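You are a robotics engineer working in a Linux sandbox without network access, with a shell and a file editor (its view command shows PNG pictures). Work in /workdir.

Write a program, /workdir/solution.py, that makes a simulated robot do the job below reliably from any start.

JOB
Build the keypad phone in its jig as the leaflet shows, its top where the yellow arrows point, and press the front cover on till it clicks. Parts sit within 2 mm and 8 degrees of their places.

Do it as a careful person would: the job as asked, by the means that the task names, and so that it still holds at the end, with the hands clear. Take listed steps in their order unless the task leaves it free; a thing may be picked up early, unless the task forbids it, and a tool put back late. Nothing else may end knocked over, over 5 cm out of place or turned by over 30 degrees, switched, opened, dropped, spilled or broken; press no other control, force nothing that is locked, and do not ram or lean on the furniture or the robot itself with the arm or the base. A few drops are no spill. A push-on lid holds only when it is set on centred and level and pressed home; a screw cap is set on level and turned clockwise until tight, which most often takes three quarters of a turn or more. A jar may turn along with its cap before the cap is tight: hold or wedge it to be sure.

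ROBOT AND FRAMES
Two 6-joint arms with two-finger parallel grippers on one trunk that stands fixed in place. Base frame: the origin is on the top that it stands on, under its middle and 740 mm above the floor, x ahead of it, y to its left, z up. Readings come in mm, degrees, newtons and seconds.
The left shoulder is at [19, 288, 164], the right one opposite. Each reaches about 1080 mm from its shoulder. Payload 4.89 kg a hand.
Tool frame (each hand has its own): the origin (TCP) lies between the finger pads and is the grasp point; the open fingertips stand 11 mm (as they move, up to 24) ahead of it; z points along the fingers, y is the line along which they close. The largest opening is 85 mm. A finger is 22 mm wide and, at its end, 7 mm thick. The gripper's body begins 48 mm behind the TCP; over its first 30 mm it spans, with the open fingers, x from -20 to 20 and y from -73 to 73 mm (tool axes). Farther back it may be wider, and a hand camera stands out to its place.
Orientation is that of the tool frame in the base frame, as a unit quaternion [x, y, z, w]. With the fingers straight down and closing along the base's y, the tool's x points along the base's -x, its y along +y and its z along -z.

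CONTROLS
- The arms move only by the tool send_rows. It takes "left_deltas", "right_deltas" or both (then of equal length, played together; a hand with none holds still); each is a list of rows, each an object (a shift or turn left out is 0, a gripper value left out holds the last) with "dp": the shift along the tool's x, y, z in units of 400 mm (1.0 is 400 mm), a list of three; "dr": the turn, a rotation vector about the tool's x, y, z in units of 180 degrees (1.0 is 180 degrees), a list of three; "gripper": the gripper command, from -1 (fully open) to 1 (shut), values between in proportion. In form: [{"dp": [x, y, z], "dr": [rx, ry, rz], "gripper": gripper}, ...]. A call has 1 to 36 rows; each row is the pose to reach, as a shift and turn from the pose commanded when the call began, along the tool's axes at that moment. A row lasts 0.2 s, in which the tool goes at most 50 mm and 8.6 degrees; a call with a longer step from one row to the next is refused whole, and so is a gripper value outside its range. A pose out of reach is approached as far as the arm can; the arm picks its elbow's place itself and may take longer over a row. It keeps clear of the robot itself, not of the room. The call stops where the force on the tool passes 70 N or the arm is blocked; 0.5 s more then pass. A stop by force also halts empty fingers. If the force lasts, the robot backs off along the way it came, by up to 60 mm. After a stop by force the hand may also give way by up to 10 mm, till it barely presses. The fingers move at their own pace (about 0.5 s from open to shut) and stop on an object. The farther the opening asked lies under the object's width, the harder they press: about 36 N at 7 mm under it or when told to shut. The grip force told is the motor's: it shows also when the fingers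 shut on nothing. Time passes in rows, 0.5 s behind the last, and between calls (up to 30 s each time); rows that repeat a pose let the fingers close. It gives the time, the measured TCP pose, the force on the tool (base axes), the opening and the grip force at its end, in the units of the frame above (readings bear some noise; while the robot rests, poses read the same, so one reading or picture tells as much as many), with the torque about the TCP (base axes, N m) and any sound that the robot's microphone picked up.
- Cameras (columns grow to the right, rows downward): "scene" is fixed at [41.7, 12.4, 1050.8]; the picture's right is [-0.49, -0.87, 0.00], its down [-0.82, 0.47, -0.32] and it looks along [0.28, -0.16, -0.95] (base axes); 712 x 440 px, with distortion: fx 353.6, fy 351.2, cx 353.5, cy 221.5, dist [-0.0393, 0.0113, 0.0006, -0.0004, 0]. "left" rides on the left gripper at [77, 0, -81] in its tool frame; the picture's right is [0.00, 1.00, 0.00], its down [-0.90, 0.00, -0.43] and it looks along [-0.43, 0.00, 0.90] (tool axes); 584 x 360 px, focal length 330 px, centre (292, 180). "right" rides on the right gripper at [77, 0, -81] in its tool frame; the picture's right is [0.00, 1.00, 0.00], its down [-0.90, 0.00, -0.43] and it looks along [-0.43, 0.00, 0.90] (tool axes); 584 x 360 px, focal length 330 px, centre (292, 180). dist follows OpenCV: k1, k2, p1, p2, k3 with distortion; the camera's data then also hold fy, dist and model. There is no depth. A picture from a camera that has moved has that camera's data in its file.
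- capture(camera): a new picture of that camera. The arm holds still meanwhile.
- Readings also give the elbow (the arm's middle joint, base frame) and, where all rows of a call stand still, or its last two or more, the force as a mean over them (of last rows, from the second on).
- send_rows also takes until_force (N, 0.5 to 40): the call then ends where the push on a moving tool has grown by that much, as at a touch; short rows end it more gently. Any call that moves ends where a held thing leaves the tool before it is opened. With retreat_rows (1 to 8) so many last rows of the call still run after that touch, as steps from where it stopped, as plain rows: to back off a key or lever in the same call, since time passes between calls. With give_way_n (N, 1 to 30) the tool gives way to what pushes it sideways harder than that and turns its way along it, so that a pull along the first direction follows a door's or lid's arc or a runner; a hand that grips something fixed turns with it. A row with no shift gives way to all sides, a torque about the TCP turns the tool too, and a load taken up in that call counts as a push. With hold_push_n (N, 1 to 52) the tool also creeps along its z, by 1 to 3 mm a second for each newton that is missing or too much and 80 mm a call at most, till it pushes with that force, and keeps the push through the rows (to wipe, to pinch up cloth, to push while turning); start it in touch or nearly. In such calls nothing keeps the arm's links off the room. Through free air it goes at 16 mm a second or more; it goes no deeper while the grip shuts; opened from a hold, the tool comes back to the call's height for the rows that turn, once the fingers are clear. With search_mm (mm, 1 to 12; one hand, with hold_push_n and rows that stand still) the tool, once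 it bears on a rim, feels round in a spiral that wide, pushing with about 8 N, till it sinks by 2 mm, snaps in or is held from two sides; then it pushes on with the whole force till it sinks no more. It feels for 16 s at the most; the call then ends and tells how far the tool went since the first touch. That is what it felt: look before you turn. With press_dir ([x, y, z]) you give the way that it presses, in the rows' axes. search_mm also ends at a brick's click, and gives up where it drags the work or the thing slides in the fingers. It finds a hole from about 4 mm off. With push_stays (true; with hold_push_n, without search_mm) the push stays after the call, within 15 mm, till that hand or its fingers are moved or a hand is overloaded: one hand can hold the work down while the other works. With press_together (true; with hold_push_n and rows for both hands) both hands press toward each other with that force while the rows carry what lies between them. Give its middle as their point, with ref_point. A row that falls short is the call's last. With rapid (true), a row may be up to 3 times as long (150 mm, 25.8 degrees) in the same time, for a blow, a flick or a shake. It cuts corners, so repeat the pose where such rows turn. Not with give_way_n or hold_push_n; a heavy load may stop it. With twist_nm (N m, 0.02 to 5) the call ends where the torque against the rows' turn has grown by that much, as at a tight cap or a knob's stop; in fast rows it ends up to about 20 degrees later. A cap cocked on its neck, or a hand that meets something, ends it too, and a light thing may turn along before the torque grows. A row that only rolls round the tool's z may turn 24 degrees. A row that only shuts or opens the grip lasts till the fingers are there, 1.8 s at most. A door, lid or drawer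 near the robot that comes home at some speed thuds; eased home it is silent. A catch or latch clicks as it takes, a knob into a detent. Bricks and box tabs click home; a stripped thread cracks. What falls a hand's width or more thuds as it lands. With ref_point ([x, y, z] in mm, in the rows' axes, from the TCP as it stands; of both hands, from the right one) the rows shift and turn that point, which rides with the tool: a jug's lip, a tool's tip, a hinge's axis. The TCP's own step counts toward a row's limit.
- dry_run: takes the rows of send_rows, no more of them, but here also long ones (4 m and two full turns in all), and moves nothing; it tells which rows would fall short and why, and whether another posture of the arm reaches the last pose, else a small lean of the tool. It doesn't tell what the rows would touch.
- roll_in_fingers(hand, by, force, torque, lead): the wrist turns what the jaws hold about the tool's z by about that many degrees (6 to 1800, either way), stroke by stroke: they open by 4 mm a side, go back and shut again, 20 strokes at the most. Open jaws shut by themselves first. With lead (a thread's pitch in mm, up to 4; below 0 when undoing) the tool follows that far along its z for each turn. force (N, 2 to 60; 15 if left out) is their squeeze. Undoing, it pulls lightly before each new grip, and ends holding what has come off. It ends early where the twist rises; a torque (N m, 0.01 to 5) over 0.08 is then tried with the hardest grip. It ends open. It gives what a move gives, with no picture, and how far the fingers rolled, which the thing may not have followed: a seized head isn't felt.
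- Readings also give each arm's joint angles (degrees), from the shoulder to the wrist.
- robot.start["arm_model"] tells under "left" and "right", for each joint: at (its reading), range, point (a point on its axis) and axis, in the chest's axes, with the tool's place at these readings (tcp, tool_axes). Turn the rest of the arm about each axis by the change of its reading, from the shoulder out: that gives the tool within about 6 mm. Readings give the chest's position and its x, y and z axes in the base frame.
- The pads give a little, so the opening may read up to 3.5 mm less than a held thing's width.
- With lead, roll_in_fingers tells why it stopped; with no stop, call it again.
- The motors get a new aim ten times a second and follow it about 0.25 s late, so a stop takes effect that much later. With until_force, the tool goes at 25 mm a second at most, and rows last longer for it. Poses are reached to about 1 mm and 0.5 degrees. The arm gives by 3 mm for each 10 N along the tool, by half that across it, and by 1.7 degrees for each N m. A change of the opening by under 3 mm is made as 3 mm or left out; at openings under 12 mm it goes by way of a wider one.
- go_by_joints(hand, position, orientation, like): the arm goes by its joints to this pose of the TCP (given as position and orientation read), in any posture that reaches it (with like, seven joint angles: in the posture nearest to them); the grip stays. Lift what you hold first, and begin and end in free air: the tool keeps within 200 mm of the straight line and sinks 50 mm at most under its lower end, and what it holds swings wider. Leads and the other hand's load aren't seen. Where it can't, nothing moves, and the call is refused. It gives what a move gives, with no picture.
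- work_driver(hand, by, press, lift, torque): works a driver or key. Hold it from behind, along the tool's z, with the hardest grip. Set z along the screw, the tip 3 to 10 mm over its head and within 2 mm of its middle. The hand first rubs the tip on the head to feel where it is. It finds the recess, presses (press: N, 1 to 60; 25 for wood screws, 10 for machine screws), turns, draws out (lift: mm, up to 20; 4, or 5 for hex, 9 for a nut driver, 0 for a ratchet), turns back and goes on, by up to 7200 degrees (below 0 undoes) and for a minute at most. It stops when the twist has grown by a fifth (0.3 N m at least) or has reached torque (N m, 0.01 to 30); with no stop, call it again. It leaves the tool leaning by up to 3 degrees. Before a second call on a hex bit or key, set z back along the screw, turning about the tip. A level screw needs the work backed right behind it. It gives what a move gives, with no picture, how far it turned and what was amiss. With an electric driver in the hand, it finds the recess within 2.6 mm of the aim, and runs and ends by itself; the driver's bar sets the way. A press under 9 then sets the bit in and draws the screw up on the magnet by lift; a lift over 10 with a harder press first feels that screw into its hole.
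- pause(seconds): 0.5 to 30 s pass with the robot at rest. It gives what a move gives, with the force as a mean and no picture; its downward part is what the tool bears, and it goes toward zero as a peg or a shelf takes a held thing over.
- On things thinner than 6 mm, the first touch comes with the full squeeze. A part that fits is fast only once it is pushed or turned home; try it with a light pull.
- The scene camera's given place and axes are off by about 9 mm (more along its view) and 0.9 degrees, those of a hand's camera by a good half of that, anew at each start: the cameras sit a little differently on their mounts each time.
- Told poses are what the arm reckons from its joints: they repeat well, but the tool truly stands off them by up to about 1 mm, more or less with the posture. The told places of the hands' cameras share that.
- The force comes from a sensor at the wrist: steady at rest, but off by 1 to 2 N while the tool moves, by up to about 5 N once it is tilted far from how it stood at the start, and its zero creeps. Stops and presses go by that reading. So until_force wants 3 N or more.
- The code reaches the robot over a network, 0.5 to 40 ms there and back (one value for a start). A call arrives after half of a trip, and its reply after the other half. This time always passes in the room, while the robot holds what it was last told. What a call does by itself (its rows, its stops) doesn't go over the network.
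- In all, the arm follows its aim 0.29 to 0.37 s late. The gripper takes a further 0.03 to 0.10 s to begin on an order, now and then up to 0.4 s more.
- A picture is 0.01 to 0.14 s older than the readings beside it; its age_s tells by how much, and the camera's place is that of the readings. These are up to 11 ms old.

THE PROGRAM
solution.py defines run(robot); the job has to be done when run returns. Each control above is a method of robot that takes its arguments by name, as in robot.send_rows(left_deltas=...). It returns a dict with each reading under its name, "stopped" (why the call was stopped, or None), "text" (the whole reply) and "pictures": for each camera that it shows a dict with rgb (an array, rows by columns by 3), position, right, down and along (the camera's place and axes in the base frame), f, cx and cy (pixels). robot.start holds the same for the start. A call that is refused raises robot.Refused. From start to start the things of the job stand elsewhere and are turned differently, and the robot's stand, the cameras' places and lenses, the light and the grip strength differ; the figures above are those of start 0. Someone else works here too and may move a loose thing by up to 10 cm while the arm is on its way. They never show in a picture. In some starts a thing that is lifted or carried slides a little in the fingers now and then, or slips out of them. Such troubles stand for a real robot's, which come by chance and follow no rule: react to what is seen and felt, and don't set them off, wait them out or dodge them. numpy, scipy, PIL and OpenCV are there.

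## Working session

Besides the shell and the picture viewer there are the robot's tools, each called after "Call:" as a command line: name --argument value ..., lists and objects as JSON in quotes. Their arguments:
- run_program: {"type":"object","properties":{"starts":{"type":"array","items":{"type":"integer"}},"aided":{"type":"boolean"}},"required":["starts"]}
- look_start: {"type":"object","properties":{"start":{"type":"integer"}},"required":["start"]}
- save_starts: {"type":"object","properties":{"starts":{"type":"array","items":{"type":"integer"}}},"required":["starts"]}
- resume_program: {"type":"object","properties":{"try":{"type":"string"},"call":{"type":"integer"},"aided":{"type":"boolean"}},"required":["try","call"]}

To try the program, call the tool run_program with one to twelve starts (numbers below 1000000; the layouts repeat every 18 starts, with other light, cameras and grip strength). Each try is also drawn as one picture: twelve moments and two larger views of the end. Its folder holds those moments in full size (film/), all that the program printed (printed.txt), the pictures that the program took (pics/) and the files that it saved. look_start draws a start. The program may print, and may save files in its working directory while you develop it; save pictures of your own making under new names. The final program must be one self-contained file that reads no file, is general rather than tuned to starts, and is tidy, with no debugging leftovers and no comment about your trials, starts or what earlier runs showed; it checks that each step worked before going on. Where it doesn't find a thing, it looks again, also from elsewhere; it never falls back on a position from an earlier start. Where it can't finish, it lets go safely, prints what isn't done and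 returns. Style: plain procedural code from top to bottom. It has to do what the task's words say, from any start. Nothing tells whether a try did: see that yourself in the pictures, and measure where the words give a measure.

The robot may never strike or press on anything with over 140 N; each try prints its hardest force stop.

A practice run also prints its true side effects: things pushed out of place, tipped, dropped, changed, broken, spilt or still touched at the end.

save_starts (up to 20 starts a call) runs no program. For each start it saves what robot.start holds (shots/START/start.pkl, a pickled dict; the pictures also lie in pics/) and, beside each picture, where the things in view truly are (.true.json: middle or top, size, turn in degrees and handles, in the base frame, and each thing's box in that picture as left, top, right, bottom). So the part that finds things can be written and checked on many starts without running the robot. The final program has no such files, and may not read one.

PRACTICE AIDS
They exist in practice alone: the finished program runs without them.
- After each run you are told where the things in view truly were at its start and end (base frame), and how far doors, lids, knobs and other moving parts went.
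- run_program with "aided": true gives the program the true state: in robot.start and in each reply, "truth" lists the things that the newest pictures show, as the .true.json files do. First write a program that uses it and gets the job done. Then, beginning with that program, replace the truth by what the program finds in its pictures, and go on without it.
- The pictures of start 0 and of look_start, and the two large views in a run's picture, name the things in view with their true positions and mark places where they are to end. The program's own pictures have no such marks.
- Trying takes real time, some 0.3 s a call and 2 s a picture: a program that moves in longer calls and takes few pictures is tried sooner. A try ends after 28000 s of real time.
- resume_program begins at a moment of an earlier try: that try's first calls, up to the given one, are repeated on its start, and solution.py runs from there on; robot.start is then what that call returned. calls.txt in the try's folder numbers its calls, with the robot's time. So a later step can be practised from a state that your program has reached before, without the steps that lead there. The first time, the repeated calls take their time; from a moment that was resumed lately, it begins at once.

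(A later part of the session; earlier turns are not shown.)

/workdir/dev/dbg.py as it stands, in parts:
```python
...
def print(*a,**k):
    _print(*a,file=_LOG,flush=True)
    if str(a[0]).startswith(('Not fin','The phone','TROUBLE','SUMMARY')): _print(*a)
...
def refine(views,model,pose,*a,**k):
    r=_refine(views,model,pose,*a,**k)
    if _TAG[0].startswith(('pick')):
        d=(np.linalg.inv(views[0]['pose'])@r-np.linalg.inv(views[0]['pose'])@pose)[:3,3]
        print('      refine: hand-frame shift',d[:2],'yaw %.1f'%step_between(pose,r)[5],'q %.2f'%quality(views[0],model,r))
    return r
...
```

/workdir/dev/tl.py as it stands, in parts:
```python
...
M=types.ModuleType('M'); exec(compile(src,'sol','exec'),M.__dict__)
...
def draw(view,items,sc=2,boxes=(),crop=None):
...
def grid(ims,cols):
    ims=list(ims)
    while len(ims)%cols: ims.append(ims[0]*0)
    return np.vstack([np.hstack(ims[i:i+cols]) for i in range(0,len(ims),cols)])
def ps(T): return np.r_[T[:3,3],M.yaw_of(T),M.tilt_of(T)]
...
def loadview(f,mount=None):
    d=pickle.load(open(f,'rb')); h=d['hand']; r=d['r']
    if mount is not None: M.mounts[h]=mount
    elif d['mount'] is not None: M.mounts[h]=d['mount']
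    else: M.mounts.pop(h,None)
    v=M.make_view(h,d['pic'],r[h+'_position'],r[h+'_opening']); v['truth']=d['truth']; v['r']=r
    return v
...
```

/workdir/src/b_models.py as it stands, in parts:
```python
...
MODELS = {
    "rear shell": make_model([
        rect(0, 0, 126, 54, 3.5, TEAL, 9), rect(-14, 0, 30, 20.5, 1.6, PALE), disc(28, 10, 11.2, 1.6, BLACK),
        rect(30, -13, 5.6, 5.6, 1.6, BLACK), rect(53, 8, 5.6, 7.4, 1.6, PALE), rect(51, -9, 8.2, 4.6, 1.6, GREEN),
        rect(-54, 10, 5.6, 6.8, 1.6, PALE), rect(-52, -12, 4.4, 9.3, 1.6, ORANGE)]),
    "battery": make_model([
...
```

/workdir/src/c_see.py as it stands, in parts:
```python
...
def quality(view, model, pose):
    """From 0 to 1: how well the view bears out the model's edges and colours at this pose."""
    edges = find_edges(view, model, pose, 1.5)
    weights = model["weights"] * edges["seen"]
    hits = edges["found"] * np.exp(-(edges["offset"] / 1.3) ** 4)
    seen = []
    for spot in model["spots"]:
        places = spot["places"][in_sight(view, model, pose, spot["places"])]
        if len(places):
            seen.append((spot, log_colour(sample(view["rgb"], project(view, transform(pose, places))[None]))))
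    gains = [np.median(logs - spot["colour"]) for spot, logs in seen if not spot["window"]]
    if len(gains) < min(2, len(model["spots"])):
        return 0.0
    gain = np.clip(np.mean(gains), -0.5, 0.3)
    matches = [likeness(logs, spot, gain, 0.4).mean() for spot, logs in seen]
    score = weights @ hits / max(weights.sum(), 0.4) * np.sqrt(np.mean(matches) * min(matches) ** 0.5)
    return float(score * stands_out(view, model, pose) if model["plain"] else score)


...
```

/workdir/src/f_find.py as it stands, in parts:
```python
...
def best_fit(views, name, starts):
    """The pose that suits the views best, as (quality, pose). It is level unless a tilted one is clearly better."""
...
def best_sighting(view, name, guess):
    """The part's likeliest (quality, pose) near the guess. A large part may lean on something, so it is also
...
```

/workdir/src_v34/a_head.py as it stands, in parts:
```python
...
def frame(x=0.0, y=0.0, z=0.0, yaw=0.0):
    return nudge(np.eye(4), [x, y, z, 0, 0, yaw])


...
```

```bash
cd /workdir; python3 dev/st.py 'runs/037*'; for s in 37 39; do echo == $s; grep -n -A200 -- '----------- main board' runs/037_start$s/log.txt | cut -c1-220 | head -70; done
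```

```text
037_start35 OK | rear shell: G DROP dropt0 G dropt0 h2.95 h0.05 | main board: G dropt17 G dropt8 G NOPICK G NOPICK DRAG G aside G | front cover: G dropt25 unseen unseen unseen unseen around unseen unseen unseen survey unseen unseen survey unseen around G aside G dropt12 G c1.45
037_start36 OK | rear shell: G dropt11 G dropt0 G | main board: G dropt16 G dropt19 G | front cover: G dropt2 G dropt3 G c1.45
037_start37 FAIL Not finished: the main board could not be seated. Still to be fitte | rear shell: G dropt0 G dropt0 G | main board: G dropt0 G NOPICK G NOPICK DRAG G NOPICK G NOPICK DRAG G NOPICK G NOPICK DRAG G NOPICK G NOPICK DRAG G NOPICK G NOPICK DRAG G NOPICK G NOPICK DRAG G NOPICK G NOPICK DRAG G NOPICK G NOPICK DRAG G NOPICK G NOPICK DRAG G NOPICK G NOPICK DRAG G NOPICK G NOPICK DRAG G NOPICK G NOPICK DRAG G NOPICK G NOPICK DRAG G NOPICK G NOPICK DRAG G NOPICK
037_start38 OK | rear shell: G dropt0 G dropt3 h1.75 h-0.25 | main board: G dropt8 G aside G dropt14 G | front cover: G dropt25 unseen around G aside G dropt16 G c1.05
037_start39 FAIL Not finished: the main board could not be seated. Still to be fitte | rear shell: G dropt15 G dropt0 G | main board: G dropt0 G DROP NOPICK G NOPICK DRAG G NOPICK G NOPICK DRAG G NOPICK G NOPICK DRAG G NOPICK G NOPICK DRAG G NOPICK G NOPICK DRAG G DROP NOPICK G NOPICK DRAG G NOPICK G NOPICK DRAG G NOPICK G NOPICK DRAG G NOPICK G NOPICK DRAG G NOPICK G NOPICK DRAG G NOPICK G NOPICK DRAG G NOPICK G NOPICK DRAG G NOPICK G NOPICK DRAG G NOPICK G NOPICK DRAG G NOPICK
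037_start41 OK | rear shell: G dropt0 G dropt0 G | main board: G dropt20 G dropt0 G | front cover: unseen unseen unseen survey unseen unseen survey unseen unseen unseen unseen around G dropt3 G dropt3 G c1.55
037_start45 OK | rear shell: G dropt0 G dropt0 h2.85 h2.95 h2.95 h0.05 | main board: G dropt9 G DROP NOPICK G dropt0 G | front cover: G dropt22 unseen unseen unseen unseen around unseen unseen unseen survey unseen unseen unseen survey unseen unseen unseen around unseen unseen unseen around around G NOPICK unseen unseen unseen unseen around unseen unseen unseen survey survey G aside G dropt9 G c1.45
== 37
44:[218] ----------- main board
45-[221 v48] look_at_support <-0.30 -0.28 22.00 | 0.1 t0.0>  TRUE [222.0, 136.0, 14.0] 30 t0 z[13.0, 16.0]
46-[227 v51] best_fit (0.79, <221.74 135.71 12.92 | 29.8 t0.0>) 
47-[227 v49] examine main board guess <221.64 135.74 12.80 | 29.8 t0.0> -> <221.74 135.71 12.92 | 29.8 t0.0>  TRUE [222.0, 136.0, 14.0] 30 t0 z[13.0, 16.0]
48-[229 v51] reach_for (0, 0) 
49-[232 v51] feel_top main board -0.02 F [0.2, -0.1, 1.9] TRUE [222.0, 136.0, 14.0] 30 t0 z[13.0, 16.0] 
50-      refine: hand-frame shift [-0.19 -0.05] yaw -0.0 q 0.77
51-[241 v52] lower err [ 0.3   0.03 -0.42] yaw -0.22 F [0.0, -0.3, 1.0] 
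52-[241 v52] straddle 0 over -0.4 
53-[243 v52] grasp True 48.8 
54-[243 v51] pick <-0.28 0.00 -19.00 | 0.0 t0.0> opening 48.8 f 18.1  TRUE [222.0, 136.0, 14.0] 30 t0 z[13.0, 16.0]
55-      DROPPED lean -0  TRUE [262.0, 60.0, 14.0] 90 t0 z[13.0, 16.0]
56-[258 v56] best_fit (0.81, <262.35 59.65 12.52 | 89.6 t0.0>) 
57-[258 v54] examine main board guess <262.43 59.14 13.00 | 89.9 t0.0> -> <262.35 59.65 12.52 | 89.6 t0.0>  TRUE [262.0, 60.0, 14.0] 90 t0 z[13.0, 16.0]
58-[260 v56] reach_for (0, 0) 
59-[263 v56] feel_top main board 0.19 F [-0.3, -0.8, 1.6] TRUE [262.0, 60.0, 14.0] 90 t0 z[13.0, 16.0] 
60-      refine: hand-frame shift [ 0.13 -0.13] yaw -0.0 q 0.81
61-[268 v57] lower err [-0.18 -0.18  0.08] yaw 0.10 F [0.1, -0.7, 2.1] 
62-[268 v57] straddle 0 over 0.1 
63-[272 v57] grasp False 46.4 
64-[272 v56] pick None opening 46.4 f 0.1  TRUE [263.0, 60.0, 14.0] 89 t0 z[13.0, 16.0]
65-[278 v59] best_fit (0.82, <262.79 59.47 13.01 | 89.5 t0.0>) 
66-[278 v57] examine main board guess <262.35 59.65 12.52 | 89.6 t0.0> -> <262.79 59.47 13.01 | 89.5 t0.0>  TRUE [263.0, 60.0, 14.0] 89 t0 z[13.0, 16.0]
67-[280 v59] reach_for (0, 0) 
68-[283 v59] feel_top main board -0.01 F [-0.4, -0.2, 1.8] TRUE [263.0, 60.0, 14.0] 89 t0 z[13.0, 16.0] 
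69-      refine: hand-frame shift [-0.06  0.09] yaw -0.0 q 0.82
70-[292 v60] lower err [-0.   -0.11  0.08] yaw 0.17 F [0.8, -0.4, 1.2] 
71-[294 v60] straddle 0 over 1.4 
72-[298 v60] grasp False 46.9 
73-[298 v59] pick None opening 46.9 f 0.1  TRUE [262.0, 60.0, 14.0] 89 t0 z[13.0, 16.0]
74-[313 v60] drag turn 0 F [0.6, -0.5, 1.2] <230.20 83.40 38.10 | 89.7 t0.0> TRUE [239.0, 57.0, 14.0] 85 t0 z[13.0, 16.0] 
75-[319 v62] best_fit (0.84, <238.32 57.20 12.99 | 85.3 t0.0>) 
76-[319 v60] examine main board guess <262.79 59.47 13.01 | 89.5 t0.0> -> <238.32 57.20 12.99 | 85.3 t0.0>  TRUE [238.0, 57.0, 14.0] 85 t0 z[13.0, 16.0]
77-[321 v62] reach_for (0, 0) 
78-[324 v62] feel_top main board -0.29 F [0.6, -0.5, 2.4] TRUE [238.0, 57.0, 14.0] 85 t0 z[13.0, 16.0] 
79-      refine: hand-frame shift [ 0.03 -0.01] yaw 0.0 q 0.79
80-[330 v63] lower err [-0.14  0.07 -0.02] yaw 0.33 F [0.0, 0.0, 1.8] 
81-[332 v63] straddle 0 over 1.6 
82-[336 v63] grasp False 48.4 
83-[336 v62] pick None opening 48.4 f 0.1  TRUE [238.0, 57.0, 14.0] 85 t0 z[13.0, 16.0]
84-[342 v65] best_fit (0.85, <238.10 57.45 13.22 | 85.5 t0.0>) 
85-[342 v63] examine main board guess <238.32 57.20 12.99 | 85.3 t0.0> -> <238.10 57.45 13.22 | 85.5 t0.0>  TRUE [238.0, 57.0, 14.0] 85 t0 z[13.0, 16.0]
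86-[344 v65] reach_for (0, 0) 
87-[347 v65] feel_top main board -0.22 F [0.1, -0.4, 1.4] TRUE [238.0, 58.0, 14.0] 85 t0 z[13.0, 16.0] 
88-      refine: hand-frame shift [-0.09  0.21] yaw -0.0 q 0.82
89-[356 v66] lower err [-0.08  0.02 -0.02] yaw -0.24 F [-0.3, 0.1, 2.1] 
90-[358 v66] straddle 0 over 0.9 
91-[362 v66] grasp False 48.4 
92-[362 v65] pick None opening 48.4 f 0.1  TRUE [238.0, 57.0, 14.0] 85 t0 z[13.0, 16.0]
93-[377 v66] drag turn 136 F [-0.1, 0.6, 1.4] <263.40 58.00 37.90 | 85.4 t0.3> TRUE [259.0, 42.0, 14.0] 89 t0 z[13.0, 16.0] 
94-[383 v68] best_fit (0.74, <258.96 42.25 12.36 | 89.5 t4.3>) 
95-[383 v66] examine main board guess <238.10 57.45 13.22 | 85.5 t0.0> -> <258.96 42.25 12.36 | 89.5 t4.3>  TRUE [259.0, 42.0, 14.0] 90 t4 z[8.0, 20.0]
96-[385 v68] reach_for (0, 0) 
97-[388 v68] feel_top main board 0.11 F [0.3, 0.1, 1.7] TRUE [259.0, 42.0, 14.0] 90 t4 z[8.0, 20.0] 
98-      refine: hand-frame shift [-0.2   0.18] yaw 0.1 q 0.79
99-[395 v69] lower err [ 0.12 -0.16 -0.53] yaw 0.26 F [0.2, 0.2, 1.0] 
100-[397 v69] straddle 0 over 1.4 
101-[401 v69] grasp False 48.4 
102-[401 v68] pick None opening 48.4 f 0.1  TRUE [257.0, 42.0, 14.0] 90 t4 z[8.0, 20.0]
103-[407 v71] best_fit (0.75, <257.02 42.03 12.94 | 89.9 t4.1>) 
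104-[407 v69] examine main board guess <258.96 42.25 12.36 | 89.5 t4.3> -> <257.02 42.03 12.94 | 89.9 t4.1>  TRUE [257.0, 42.0, 14.0] 90 t4 z[8.0, 20.0]
105-[409 v71] reach_for (0, 0) 
106-[412 v71] feel_top main board -0.18 F [0.8, -0.5, 1.3] TRUE [257.0, 42.0, 14.0] 90 t4 z[8.0, 20.0] 
107-      refine: hand-frame shift [ 0.06 -0.26] yaw 0.0 q 0.79
108-[421 v72] lower err [-0.25  0.21 -0.63] yaw -0.27 F [0.1, -0.2, 1.2] 
109-[423 v72] straddle 0 over 1.2 
110-[427 v72] grasp False 48.0 
111-[427 v71] pick None opening 48.0 f 0.1  TRUE [257.0, 42.0, 14.0] 90 t4 z[8.0, 20.0]
112-[442 v72] drag turn 272 F [-1.3, -1.0, 3.1] <285.60 82.40 37.90 | 90.3 t0.3> TRUE [281.0, 57.0, 14.0] 90 t0 z[13.0, 16.0] 
113-[448 v74] best_fit (0.77, <281.09 57.21 13.02 | 90.1 t4.1>) 
== 39
44:[206] ----------- main board
45-[209 v48] look_at_support <-0.13 -0.17 22.00 | 0.2 t0.0>  TRUE [221.0, 224.0, 14.0] -8 t0 z[13.0, 16.0]
46-[215 v51] best_fit (0.77, <220.70 223.65 12.82 | -7.5 t0.0>) 
47-[215 v49] examine main board guess <220.68 223.66 12.88 | -7.5 t0.0> -> <220.70 223.65 12.82 | -7.5 t0.0>  TRUE [221.0, 224.0, 14.0] -8 t0 z[13.0, 16.0]
48-[217 v51] reach_for (0, 0) 
49-[220 v51] feel_top main board 0.28 F [0.1, 0.2, 1.3] TRUE [221.0, 224.0, 14.0] -8 t0 z[13.0, 16.0] 
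50-      refine: hand-frame shift [ 0.08 -0.06] yaw -0.0 q 0.73
51-[226 v52] lower err [ 0.13  0.33 -0.22] yaw 0.16 F [0.3, 0.3, -0.1] 
52-[226 v52] straddle 0 over -0.2 
53-[228 v52] grasp True 49.0 
54-[228 v51] pick <-0.10 0.00 -19.20 | 0.0 t0.0> opening 49.0 f 18.2  TRUE [221.0, 224.0, 14.0] -8 t0 z[13.0, 16.0]
55-      DROPPED lean -0  TRUE [221.0, 224.0, 14.0] 83 t0 z[13.0, 16.0]
56-[243 v56] best_fit (0.81, <221.11 224.24 13.01 | 83.1 t0.0>) 
57-[243 v54] examine main board guess <221.13 222.85 13.00 | 82.3 t0.0> -> <221.11 224.24 13.01 | 83.1 t0.0>  TRUE [221.0, 224.0, 14.0] 83 t0 z[13.0, 16.0]
58-[245 v56] reach_for (0, 0) 
59-[248 v56] feel_top main board 0.29 F [0.2, 0.0, 0.8] TRUE [221.0, 224.0, 14.0] 83 t0 z[13.0, 16.0] 
60-      refine: hand-frame shift [-0.18  0.06] yaw -0.0 q 0.79
61-[257 v57] lower err [-0.22 -0.47 -0.02] yaw -0.21 F [-0.1, 0.6, 0.6] 
62-[257 v57] straddle 0 over -0.0 
63-      ! call 260 {'stopped': 'stopped in row 3 (right hand): the held thing left the tool; the commanded '} ([221.2 224.9  37. ]) [[0.9, -0.5, 3.9]]
64-[261 v57] grasp False 42.5 
65-[261 v56] pick None opening 42.5 f 0.2  TRUE [219.0, 224.0, 14.0] 83 t0 z[13.0, 16.0]
66-[267 v59] best_fit (0.82, <219.12 224.62 13.11 | 83.2 t0.0>) 
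67-[267 v57] examine main board guess <221.11 224.24 13.01 | 83.1 t0.0> -> <219.12 224.62 13.11 | 83.2 t0.0>  TRUE [219.0, 224.0, 14.0] 83 t0 z[13.0, 16.0]
68-[269 v59] reach_for (0, 0) 
69-[272 v59] feel_top main board 0.59 F [0.2, 0.3, 1.7] TRUE [219.0, 225.0, 14.0] 83 t0 z[13.0, 16.0] 
70-      refine: hand-frame shift [-0.09 -0.1 ] yaw -0.0 q 0.78
71-[278 v60] lower err [ 0.29  0.38 -0.22] yaw 0.02 F [0.7, 0.3, 1.0] 
72-[280 v60] straddle 0 over 1.2 
73-[284 v60] grasp False 47.9 
74-[284 v59] pick None opening 47.9 f 0.1  TRUE [215.0, 225.0, 14.0] 83 t0 z[13.0, 16.0]
75-[299 v60] drag turn 0 F [1.6, 0.4, 2.4] <188.80 247.80 38.30 | 83.2 t0.2> TRUE [183.0, 224.0, 14.0] 83 t0 z[13.0, 16.0] 
76-[305 v62] best_fit (0.78, <183.98 223.96 12.74 | 82.7 t0.0>) 
77-[305 v60] examine main board guess <219.12 224.62 13.11 | 83.2 t0.0> -> <183.98 223.96 12.74 | 82.7 t0.0>  TRUE [184.0, 224.0, 14.0] 83 t0 z[13.0, 16.0]
78-[307 v62] reach_for (0, 0) 
79-[310 v62] feel_top main board 0.76 F [0.5, 0.3, 0.6] TRUE [184.0, 224.0, 14.0] 83 t0 z[13.0, 16.0] 
80-      refine: hand-frame shift [0. 0.] yaw 0.0 q 0.80
81-[315 v63] lower err [-0.28 -0.36  0.08] yaw 0.02 F [-0.1, -0.2, 0.6] 
82-[317 v63] straddle 0 over 1.1 
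83-[321 v63] grasp False 47.2 
84-[321 v62] pick None opening 47.2 f 0.0  TRUE [182.0, 224.0, 14.0] 83 t0 z[13.0, 16.0]
85-[327 v65] best_fit (0.80, <182.34 223.99 13.06 | 82.8 t0.0>) 
86-[327 v63] examine main board guess <183.98 223.96 12.74 | 82.7 t0.0> -> <182.34 223.99 13.06 | 82.8 t0.0>  TRUE [182.0, 224.0, 14.0] 83 t0 z[13.0, 16.0]
87-[329 v65] reach_for (0, 0) 
88-[332 v65] feel_top main board 0.04 F [-0.1, 0.3, 1.1] TRUE [182.0, 224.0, 14.0] 83 t0 z[13.0, 16.0] 
89-      refine: hand-frame shift [ 0.22 -0.19] yaw -0.0 q 0.76
90-[342 v66] lower err [-0.35 -0.28  0.18] yaw -0.19 F [-0.4, -0.1, 1.3] 
91-[344 v66] straddle 0 over 1.4 
92-[348 v66] grasp False 47.5 
93-[348 v65] pick None opening 47.5 f 0.1  TRUE [182.0, 224.0, 14.0] 83 t0 z[13.0, 16.0]
94-[363 v66] drag turn 136 F [-1.1, 0.6, 2.9] <208.30 224.30 38.30 | 82.8 t0.1> TRUE [205.0, 202.0, 14.0] 83 t0 z[13.0, 16.0] 
95-[369 v68] best_fit (0.82, <205.11 202.30 13.25 | 82.9 t0.0>) 
96-[369 v66] examine main board guess <182.34 223.99 13.06 | 82.8 t0.0> -> <205.11 202.30 13.25 | 82.9 t0.0>  TRUE [205.0, 202.0, 14.0] 83 t0 z[13.0, 16.0]
97-[371 v68] reach_for (0, 0) 
98-[374 v68] feel_top main board 0.05 F [0.3, 0.2, 0.8] TRUE [205.0, 202.0, 14.0] 83 t0 z[13.0, 16.0] 
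99-      refine: hand-frame shift [-0.25 -0.2 ] yaw 0.0 q 0.78
100-[387 v69] lower err [ 0.73  0.08 -0.12] yaw -0.19 F [-0.1, 0.1, 1.8] 
101-[389 v69] straddle 0 over 1.7 
102-[393 v69] grasp False 47.9 
103-[393 v68] pick None opening 47.9 f 0.1  TRUE [210.0, 201.0, 14.0] 83 t0 z[13.0, 16.0]
104-[399 v71] best_fit (0.79, <210.31 201.48 12.74 | 83.3 t0.0>) 
105-[399 v69] examine main board guess <205.11 202.30 13.25 | 82.9 t0.0> -> <210.31 201.48 12.74 | 83.3 t0.0>  TRUE [210.0, 201.0, 14.0] 83 t0 z[13.0, 16.0]
106-[401 v71] reach_for (0, 0) 
107-[404 v71] feel_top main board 0.76 F [0.1, -0.1, 0.9] TRUE [210.0, 201.0, 14.0] 83 t0 z[13.0, 16.0] 
108-      refine: hand-frame shift [-0.23  0.01] yaw 0.0 q 0.79
109-[412 v72] lower err [ 0.33 -0.06 -0.02] yaw 0.02 F [-0.3, 0.3, 0.9] 
110-[414 v72] straddle 0 over 1.4 
111-[418 v72] grasp False 46.8 
112-[418 v71] pick None opening 46.8 f 0.1  TRUE [211.0, 201.0, 14.0] 83 t0 z[13.0, 16.0]
113-[433 v72] drag turn 272 F [-0.1, -0.5, 2.6] <212.00 257.30 37.20 | 83.3 t0.2> TRUE [210.0, 229.0, 16.0] 83 t9 z[5.0, 27.0] 
```

```bash
cd /workdir; for s in 41 45; do echo == $s; grep -n -A200 -- '----------- front cover' runs/037_start$s/log.txt | cut -c1-220 | head -48; done
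```

```text
== 41
83:[319] ----------- front cover
84-[319 v65] look_at_support <0.36 0.42 22.00 | -0.0 t0.0> 
85-[329 v67] best_fit (0.30, <342.18 -154.79 7.51 | 40.4 t0.0>) 
86-[329 v65] examine front cover guess <347.26 -151.89 5.27 | 39.7 t0.0> -> None  TRUE [347.0, -152.0, 11.0] 40 t5 z[0.0, 21.0]
87-[343 v70] best_fit (0.15, <166.94 90.39 23.71 | -88.4 t0.0>) 
88-[343 v67] examine front cover guess <172.48 115.38 4.70 | 5.7 t0.0> -> None  TRUE [347.0, -152.0, 11.0] 40 t5 z[0.0, 21.0]
89-[354 v72] best_fit (0.31, <303.59 -163.64 -5.25 | -53.4 t10.5>) 
90-[354 v70] examine front cover guess <288.32 -156.42 5.15 | -50.3 t0.0> -> None  TRUE [347.0, -152.0, 11.0] 40 t5 z[0.0, 21.0]
91-[376 v72] survey ('right', 6) 
92-[383 v80] best_fit (0.26, <213.12 28.22 4.58 | 88.2 t0.0>) 
93-[383 v78] examine front cover guess <191.69 58.01 25.82 | -90.2 t0.0> -> None  TRUE [347.0, -152.0, 11.0] 40 t5 z[0.0, 21.0]
94-[389 v82] best_fit (0.28, <273.65 29.84 13.30 | -96.6 t6.9>) 
95-[389 v80] examine front cover guess <281.75 54.99 14.18 | -96.6 t0.0> -> None  TRUE [347.0, -152.0, 11.0] 40 t5 z[0.0, 21.0]
96-[410 v82] survey ('left', 5) 
97-[416 v89] best_fit (0.22, <362.56 -138.07 2.87 | -153.2 t27.3>) 
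98-[416 v87] examine front cover guess <347.01 -151.92 5.39 | 39.7 t0.0> -> None  TRUE [347.0, -152.0, 11.0] 40 t5 z[0.0, 21.0]
99-[422 v91] best_fit (0.36, <304.01 -162.44 -3.68 | -52.2 t9.0>) 
100-[422 v89] examine front cover guess <275.50 -149.37 23.38 | -49.6 t0.0> -> None  TRUE [347.0, -152.0, 11.0] 40 t5 z[0.0, 21.0]
101-[428 v93] best_fit (0.37, <311.27 -169.11 -11.74 | -19.0 t14.6>) 
102-[428 v91] examine front cover guess <291.03 -156.85 3.95 | -50.9 t0.0> -> None  TRUE [347.0, -152.0, 11.0] 40 t5 z[0.0, 21.0]
103-[443 v98] best_fit (0.27, <348.80 -152.39 -2.63 | 41.1 t6.9>) 
104-[443 v96] examine front cover guess <346.80 -152.08 5.25 | 39.6 t0.0> -> None  TRUE [347.0, -152.0, 11.0] 40 t5 z[0.0, 21.0]
105-[449 v100] best_fit (0.78, <346.94 -151.96 5.23 | 39.8 t4.5>) 
106-[449 v98] examine front cover guess <322.76 -147.35 23.73 | 41.4 t0.0> -> <346.94 -151.96 5.23 | 39.8 t4.5>  TRUE [347.0, -152.0, 11.0] 40 t5 z[0.0, 21.0]
107-[449 v93] look_around (front cover, <346.94 -151.96 5.23 | 39.8 t4.5>)  TRUE [347.0, -152.0, 11.0] 40 t5 z[0.0, 21.0]
108-[449 v100] look_at_support <0.36 0.42 22.00 | -0.0 t0.0> 
109-[451 v100] reach_for (0, 0) 
110-[454 v100] feel_top front cover 0.22 F [0.9, 0.7, -0.9] TRUE [347.0, -152.0, 11.0] 40 t4 z[0.0, 21.0] 
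111-      refine: hand-frame shift [-0.04 -0.3 ] yaw 0.0 q 0.84
112-[462 v101] lower err [ 0.49 -0.3  -0.68] yaw 0.10 F [1.1, 0.4, -1.5] 
113-[462 v101] straddle 0 over -0.7 
114-[464 v101] grasp True 54.1 
115-[464 v100] pick <-0.11 0.00 -23.91 | 0.0 t0.3> opening 54.1 f 18.0  TRUE [348.0, -152.0, 11.0] 40 t5 z[0.0, 22.0]
116-      DROPPED lean -1  TRUE [272.0, -50.0, 37.0] -75 t3 z[29.0, 46.0]
117-[479 v105] best_fit (0.77, <272.64 -49.94 32.34 | -75.2 t3.2>) 
118-[479 v103] examine front cover guess <272.86 -49.83 25.50 | -75.5 t0.0> -> <272.64 -49.94 32.34 | -75.2 t3.2>  TRUE [272.0, -50.0, 37.0] -75 t3 z[29.0, 46.0]
119-[481 v105] reach_for (0, 0) 
120-[484 v105] feel_top front cover 0.06 F [0.9, 0.4, 0.1] TRUE [272.0, -50.0, 37.0] -75 t3 z[29.0, 45.0] 
121-      refine: hand-frame shift [-0.03  0.01] yaw -0.0 q 0.80
122-[490 v106] lower err [-0.16  0.02 -0.35] yaw 0.11 F [1.1, 1.1, -0.9] 
123-[490 v106] straddle 0 over -0.4 
124-[492 v106] grasp True 54.1 
125-[492 v105] pick <0.06 0.00 -24.44 | 0.0 t0.0> opening 54.1 f 18.0  TRUE [272.0, -50.0, 37.0] -75 t3 z[29.0, 45.0]
126-      DROPPED lean 3  TRUE [271.0, -49.0, 37.0] -39 t3 z[29.0, 46.0]
127-[506 v110] best_fit (0.77, <271.74 -48.79 31.66 | -38.6 t3.2>) 
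128-[506 v108] examine front cover guess <272.96 -49.39 25.50 | -38.2 t0.0> -> <271.74 -48.79 31.66 | -38.6 t3.2>  TRUE [271.0, -49.0, 37.0] -39 t3 z[29.0, 46.0]
129-[508 v110] reach_for (0, 0) 
130-[511 v110] feel_top front cover 0.24 F [0.9, 1.3, -0.8] TRUE [271.0, -49.0, 37.0] -39 t3 z[29.0, 45.0] 
== 45
91:[333] ----------- front cover
92-[333 v66] look_at_support <-0.40 0.12 22.00 | 0.0 t0.0> 
93-[343 v68] best_fit (0.89, <171.23 -135.29 4.65 | 3.6 t0.0>) 
94-[343 v66] examine front cover guess <171.54 -135.22 4.55 | 3.7 t0.0> -> <171.23 -135.29 4.65 | 3.6 t0.0>  TRUE [171.0, -136.0, 10.0] 3 t0 z[5.0, 16.0]
95-[343 v68] look_at_support <-0.40 0.12 22.00 | 0.0 t0.0> 
96-[345 v68] reach_for (0, 0) 
97-[348 v68] feel_top front cover 0.30 F [-0.4, -0.4, 1.3] TRUE [171.0, -136.0, 10.0] 3 t0 z[5.0, 16.0] 
98-      refine: hand-frame shift [-0.22  0.05] yaw -0.0 q 0.88
99-[353 v69] lower err [-0.21 -0.05  0.26] yaw -0.46 F [-0.2, -0.2, 1.3] 
100-[353 v69] straddle 0 over 0.3 
101-[355 v69] grasp True 54.0 
102-[355 v68] pick <0.11 0.00 -25.05 | 0.0 t0.2> opening 54.0 f 16.8  TRUE [171.0, -136.0, 10.0] 3 t0 z[5.0, 16.0]
103-      DROPPED lean 3  TRUE [209.0, -32.0, 33.0] -90 t22 z[5.0, 61.0]
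104-[370 v73] best_fit (0.25, <230.39 -14.65 9.86 | -157.9 t0.0>) 
105-[370 v71] examine front cover guess <209.09 -35.95 13.00 | -90.2 t0.0> -> None  TRUE [209.0, -32.0, 33.0] -90 t22 z[5.0, 61.0]
106-[385 v78] best_fit (0.40, <211.63 -24.19 15.50 | 88.7 t7.2>) 
107-[385 v76] examine front cover guess <212.66 -28.09 19.32 | -95.7 t0.0> -> None  TRUE [209.0, -32.0, 33.0] -90 t22 z[5.0, 61.0]
108-[391 v80] best_fit (0.36, <206.43 -0.47 1.83 | -107.4 t15.1>) 
109-[391 v78] examine front cover guess <220.53 21.90 -0.79 | -97.5 t0.0> -> None  TRUE [207.0, -38.0, 31.0] -91 t20 z[5.0, 57.0]
110-[397 v82] best_fit (0.30, <228.16 -3.49 14.98 | 5.3 t11.8>) 
111-[397 v80] examine front cover guess <254.53 8.33 15.53 | -175.6 t0.0> -> None  TRUE [207.0, -38.0, 31.0] -91 t20 z[5.0, 57.0]
112-[397 v73] look_around None  TRUE [207.0, -38.0, 31.0] -91 t20 z[5.0, 57.0]
113-[404 v84] best_fit (0.16, <218.86 -133.58 -26.43 | 91.3 t25.7>) 
114-[404 v82] examine front cover guess <171.54 -135.22 4.55 | 3.7 t0.0> -> None  TRUE [207.0, -38.0, 31.0] -91 t20 z[5.0, 57.0]
115-[411 v86] best_fit (0.17, <214.63 -142.57 4.72 | -87.4 t0.0>) 
116-[411 v84] examine front cover guess <233.16 -134.15 -1.55 | -178.3 t0.0> -> None  TRUE [207.0, -38.0, 31.0] -91 t20 z[5.0, 57.0]
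117-[426 v86] examine front cover guess <100.77 124.28 4.56 | 6.4 t0.0> -> None  TRUE [207.0, -38.0, 31.0] -91 t20 z[5.0, 57.0]
118-[448 v89] survey ('left', 5) 
119-[454 v96] best_fit (0.28, <195.53 -48.64 -1.27 | -21.2 t13.2>) 
120-[454 v94] examine front cover guess <180.81 -72.06 3.13 | 2.0 t0.0> -> None  TRUE [207.0, -38.0, 31.0] -91 t20 z[5.0, 57.0]
121-[460 v98] best_fit (0.32, <212.89 -139.44 2.11 | 94.4 t0.0>) 
122-[460 v96] examine front cover guess <222.79 -144.24 -11.68 | 98.2 t0.0> -> None  TRUE [207.0, -38.0, 31.0] -91 t20 z[5.0, 57.0]
123-[467 v100] best_fit (0.44, <241.18 -59.03 22.04 | -167.4 t14.6>) 
124-[467 v98] examine front cover guess <227.50 -73.50 15.18 | 176.9 t0.0> -> None  TRUE [207.0, -38.0, 31.0] -91 t20 z[5.0, 57.0]
125-[489 v100] survey ('right', 5) 
126-[505 v110] best_fit (0.25, <210.97 -30.86 5.29 | 81.0 t20.1>) 
127-[505 v108] examine front cover guess <213.39 -33.85 11.13 | -98.1 t0.0> -> None  TRUE [207.0, -38.0, 31.0] -91 t20 z[5.0, 57.0]
128-[511 v112] best_fit (0.39, <204.06 -53.82 4.15 | -89.7 t14.7>) 
129-[511 v110] examine front cover guess <200.66 -25.84 -1.50 | -92.1 t0.0> -> None  TRUE [207.0, -38.0, 31.0] -91 t20 z[5.0, 57.0]
130-[517 v114] best_fit (0.28, <241.02 8.79 30.89 | -170.5 t16.7>) 
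131-[517 v112] examine front cover guess <246.77 32.11 27.64 | -86.1 t0.0> -> None  TRUE [207.0, -38.0, 31.0] -91 t20 z[5.0, 57.0]
132-[517 v105] look_around None  TRUE [207.0, -38.0, 31.0] -91 t20 z[5.0, 57.0]
133-[533 v119] best_fit (0.35, <200.95 -23.37 26.26 | 75.0 t31.5>) 
134-[533 v117] examine front cover guess <181.69 -28.62 27.40 | -83.9 t0.0> -> None  TRUE [207.0, -38.0, 31.0] -91 t20 z[5.0, 57.0]
135-[539 v121] best_fit (0.48, <205.41 5.94 15.44 | -90.3 t0.0>) 
136-[539 v119] examine front cover guess <223.83 26.48 16.13 | -88.4 t0.0> -> None  TRUE [207.0, -38.0, 31.0] -91 t20 z[5.0, 57.0]
137-[546 v123] best_fit (0.43, <206.86 -35.76 11.19 | -90.4 t4.3>) 
138-[546 v121] examine front cover guess <224.21 -30.00 7.74 | 87.3 t0.0> -> None  TRUE [207.0, -38.0, 31.0] -91 t20 z[5.0, 57.0]
```

```bash
cd /workdir; cat dev/tl.py; cat dev/t26.py; ls runs/037_start41 | grep -i cover | head -40
```

```text
# offline helpers
import sys,glob,pickle,time,types
import numpy as np, cv2
np.set_printoptions(precision=2,suppress=True,linewidth=170)
src=''.join(open(f).read() for f in sorted(glob.glob('/workdir/src/[a-y]_*.py')))
M=types.ModuleType('M'); exec(compile(src,'sol','exec'),M.__dict__)
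def oldview(f,hand):
    d=pickle.load(open(f,'rb')); r=d['r']
    return M.make_view(hand,d['pic'],r[hand+'_position'],r[hand+'_opening'])
def draw(view,items,sc=2,boxes=(),crop=None):
    im=cv2.resize(np.clip(view['rgb'],0,255).astype(np.uint8)[:,:,::-1],None,fx=sc,fy=sc,interpolation=cv2.INTER_CUBIC).copy()
    cs,_=cv2.findContours(cv2.resize(view['free'],None,fx=sc,fy=sc,interpolation=cv2.INTER_NEAREST),cv2.RETR_LIST,cv2.CHAIN_APPROX_NONE)
    cv2.drawContours(im,cs,-1,(255,0,255),1)
    for model,pose in items:
        e=M.find_edges(view,model,pose,1.5)
        px=(M.project(view,M.transform(pose,model['points']))+.5)*sc-.5
        for p,s,f,o in zip(px,e['seen'],e['found'],e['offset']):
            if s and abs(p).max()<1e4: cv2.circle(im,tuple(np.round(p).astype(int).tolist()),1,(0,255,0) if f and abs(o)<1 else (0,0,255),-1)
    if crop is not None:
        c=((M.project(view,crop[0])+.5)*sc).astype(int); w=crop[1]
        im=cv2.getRectSubPix(im,(w,w),(float(c[0]),float(c[1])))
    return im[::-1,::-1].copy()
def grid(ims,cols):
    ims=list(ims)
    while len(ims)%cols: ims.append(ims[0]*0)
    return np.vstack([np.hstack(ims[i:i+cols]) for i in range(0,len(ims),cols)])
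def ps(T): return np.r_[T[:3,3],M.yaw_of(T),M.tilt_of(T)]
TN={'rear shell':'rear shell','battery':'flat battery','loudspeaker':'round loudspeaker','camera':'square camera','torch':'torch lamp','headphone socket':'headphone socket','charging socket':'charging socket','motor':'vibration motor','main board':'main board','display':'display','earpiece':'earpiece','call key strip':'call key strip','keypad':'number keypad','front cover':'front cover'}
def loadview(f,mount=None):
    d=pickle.load(open(f,'rb')); h=d['hand']; r=d['r']
    if mount is not None: M.mounts[h]=mount
    elif d['mount'] is not None: M.mounts[h]=d['mount']
    else: M.mounts.pop(h,None)
    v=M.make_view(h,d['pic'],r[h+'_position'],r[h+'_opening']); v['truth']=d['truth']; v['r']=r
    return v
def truths(run):
    T={}
    for f in sorted(glob.glob(run+'/v*.pkl')):
        for t in pickle.load(open(f,'rb'))['truth'] or []: T.setdefault(t['name'],t)
    return T
from tl import *
import re
ims=[]
for f in sorted(glob.glob(sys.argv[1])):
    v=loadview(f); name=re.search(r'-(.*)\.pkl',f)[1].replace('_',' ').split(' on its')[0]
    t=[t for t in v['truth'] if t['name']==TN[name]]
    if not t: continue
    im=draw(v,[],sc=3,crop=(np.array(t[0]['centre']),int(sys.argv[2]))); cv2.putText(im,f.split('/')[-1][1:16],(2,12),0,0.45,(0,255,255),1); ims.append(im)
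cv2.imwrite('/tmp/a.png',grid(ims,int(sys.argv[3])))
state_front_cover.pkl
v065_examine-front_cover.pkl
v066_examine-front_cover.pkl
v067_examine-front_cover.pkl
v068_examine-front_cover.pkl
v069_examine-front_cover.pkl
v070_examine-front_cover.pkl
v071_examine-front_cover.pkl
v078_examine-front_cover.pkl
v079_examine-front_cover.pkl
v080_examine-front_cover.pkl
v081_examine-front_cover.pkl
v087_examine-front_cover.pkl
v088_examine-front_cover.pkl
v089_examine-front_cover.pkl
v090_examine-front_cover.pkl
v091_examine-front_cover.pkl
v092_examine-front_cover.pkl
v093_look_around-front_cover.pkl
v094_look_around-front_cover.pkl
v095_look_around-front_cover.pkl
v096_examine-front_cover.pkl
v097_examine-front_cover.pkl
v098_examine-front_cover.pkl
v099_examine-front_cover.pkl
v100_pick-front_cover.pkl
v101_fit_part-front_cover.pkl
v102_fit_part-front_cover.pkl
v103_examine-front_cover.pkl
v104_examine-front_cover.pkl
v105_pick-front_cover.pkl
v106_fit_part-front_cover.pkl
v107_fit_part-front_cover.pkl
v108_examine-front_cover.pkl
v109_examine-front_cover.pkl
v110_pick-front_cover.pkl
v111_fit_part-front_cover.pkl
v112_fit_part-front_cover.pkl
v113_examine-front_cover.pkl
v114_examine-front_cover.pkl
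```

```bash
cd /workdir/dev; cat > t33.py <<'E'
from tl import *
run,a,b=sys.argv[1:4]; guess=M.frame(*map(float,sys.argv[4].split(','))); name=sys.argv[5] if len(sys.argv)>5 else 'front cover'
vs=[loadview(glob.glob(f'../runs/{run}/v{int(k):03d}*')[0]) for k in (a,b)]
ims=[]
for v in vs:
    t=time.time(); s,p=M.best_sighting(v,name,guess); print(s,ps(p),time.time()-t)
    g=M.refine([v],M.MODELS[name],guess,M.FREE,(7,5,3,1.5)); print('  from guess',M.quality(v,M.MODELS[name],g),ps(g))
    ims.append(draw(v,[(M.MODELS[name],p)],sc=1))
    ims.append(draw(v,[(M.MODELS[name],g)],sc=1))
s,p=M.best_fit(vs,name,[guess]); print(s,ps(p))
cv2.imwrite('/tmp/a.png',grid(ims,2))
E
python3 t33.py 037_start41 65 66 347.26,-151.89,5.27,39.7
```

```text
0.6645134647042351 [ 348.8  -152.55   -2.29   40.99    6.74] 0.1560215950012207
  from guess 0.8776518626585001 [ 346.81 -152.1     5.75   39.62    5.1 ]
0.4395661639086456 [ 372.13 -135.63   -6.59 -153.81   24.74] 1.4061553478240967
  from guess 0.0 [ 346.93 -152.05    5.51   39.76    4.95]
0.378855625129257 [ 346.89 -152.09    5.59   39.68    5.05]
```

View /tmp/a.png

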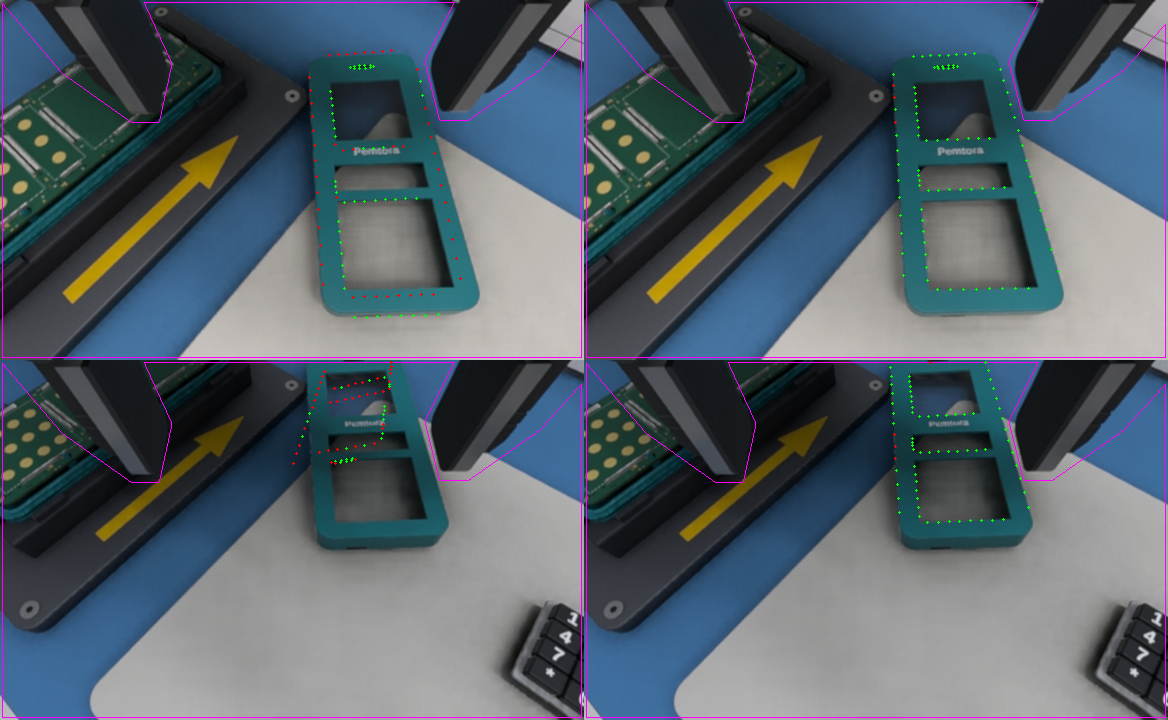

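```bash
cd /workdir; cp -r src src_v37; python3 - <<'E'
import re
p='src/c_see.py'; s=open(p).read()
s=s.replace('''    if len(gains) < min(2, len(model["spots"])):
        return 0.0''','''    if not gains or len(seen) < min(2, len(model["spots"])):
        return 0.0''')
open(p,'w').write(s)
E
cd dev; python3 t33.py 037_start41 65 66 347.26,-151.89,5.27,39.7;  python3 t33.py 037_start45 71 72 209.09,-35.95,13,-90.2; cp /tmp/a.png /tmp/b.png;  python3 t33.py 037_start45 76 77 212.66,-28.09,19.32,-95.7; python3 -c "
import cv2,numpy as np
a=cv2.imread('/tmp/a.png');b=cv2.imread('/tmp/b.png');cv2.imwrite('/tmp/a.png',np.vstack([np.hstack([b[:360,:584],b[360:,:584]]),np.hstack([a[:360,:584],a[360:,:584]])]))"
```

```text
0.6645134647042351 [ 348.8  -152.55   -2.29   40.99    6.74] 0.16649317741394043
  from guess 0.8776518626585001 [ 346.81 -152.1     5.75   39.62    5.1 ]
0.4395661639086456 [ 372.13 -135.63   -6.59 -153.81   24.74] 1.5561017990112305
  from guess 0.5523270551762866 [ 346.93 -152.05    5.51   39.76    4.95]
0.6550849708819197 [ 346.89 -152.09    5.58   39.68    5.06]
0.40505413709862453 [ 230.72  -15.34    8.97 -158.35    7.58] 1.5666172504425049
  from guess 0.039942378172778285 [212.41 -33.44  20.29 -89.44  11.17]
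0.48215142281394324 [211.69 -24.25  13.83  90.21   5.64] 1.6219418048858643
  from guess 0.0455091154701621 [206.92 -34.05  17.29 -90.77  10.65]
0.0368559005522099 [209.49 -35.29  14.34 -90.39   0.  ]
0.5239460547935525 [206.45 -16.88  25.96  84.79  21.42] 1.5438311100006104
  from guess 0.3068954324853925 [212.18 -26.51  18.51 -95.12   7.62]
0.602554648989828 [211.57 -24.34  15.31  88.49   7.46] 1.480262041091919
  from guess 0.3582117471327346 [211.28 -25.68  20.81 -95.07   8.27]
0.27318723750263446 [212.37 -27.09  18.3  -96.04   7.14]
```

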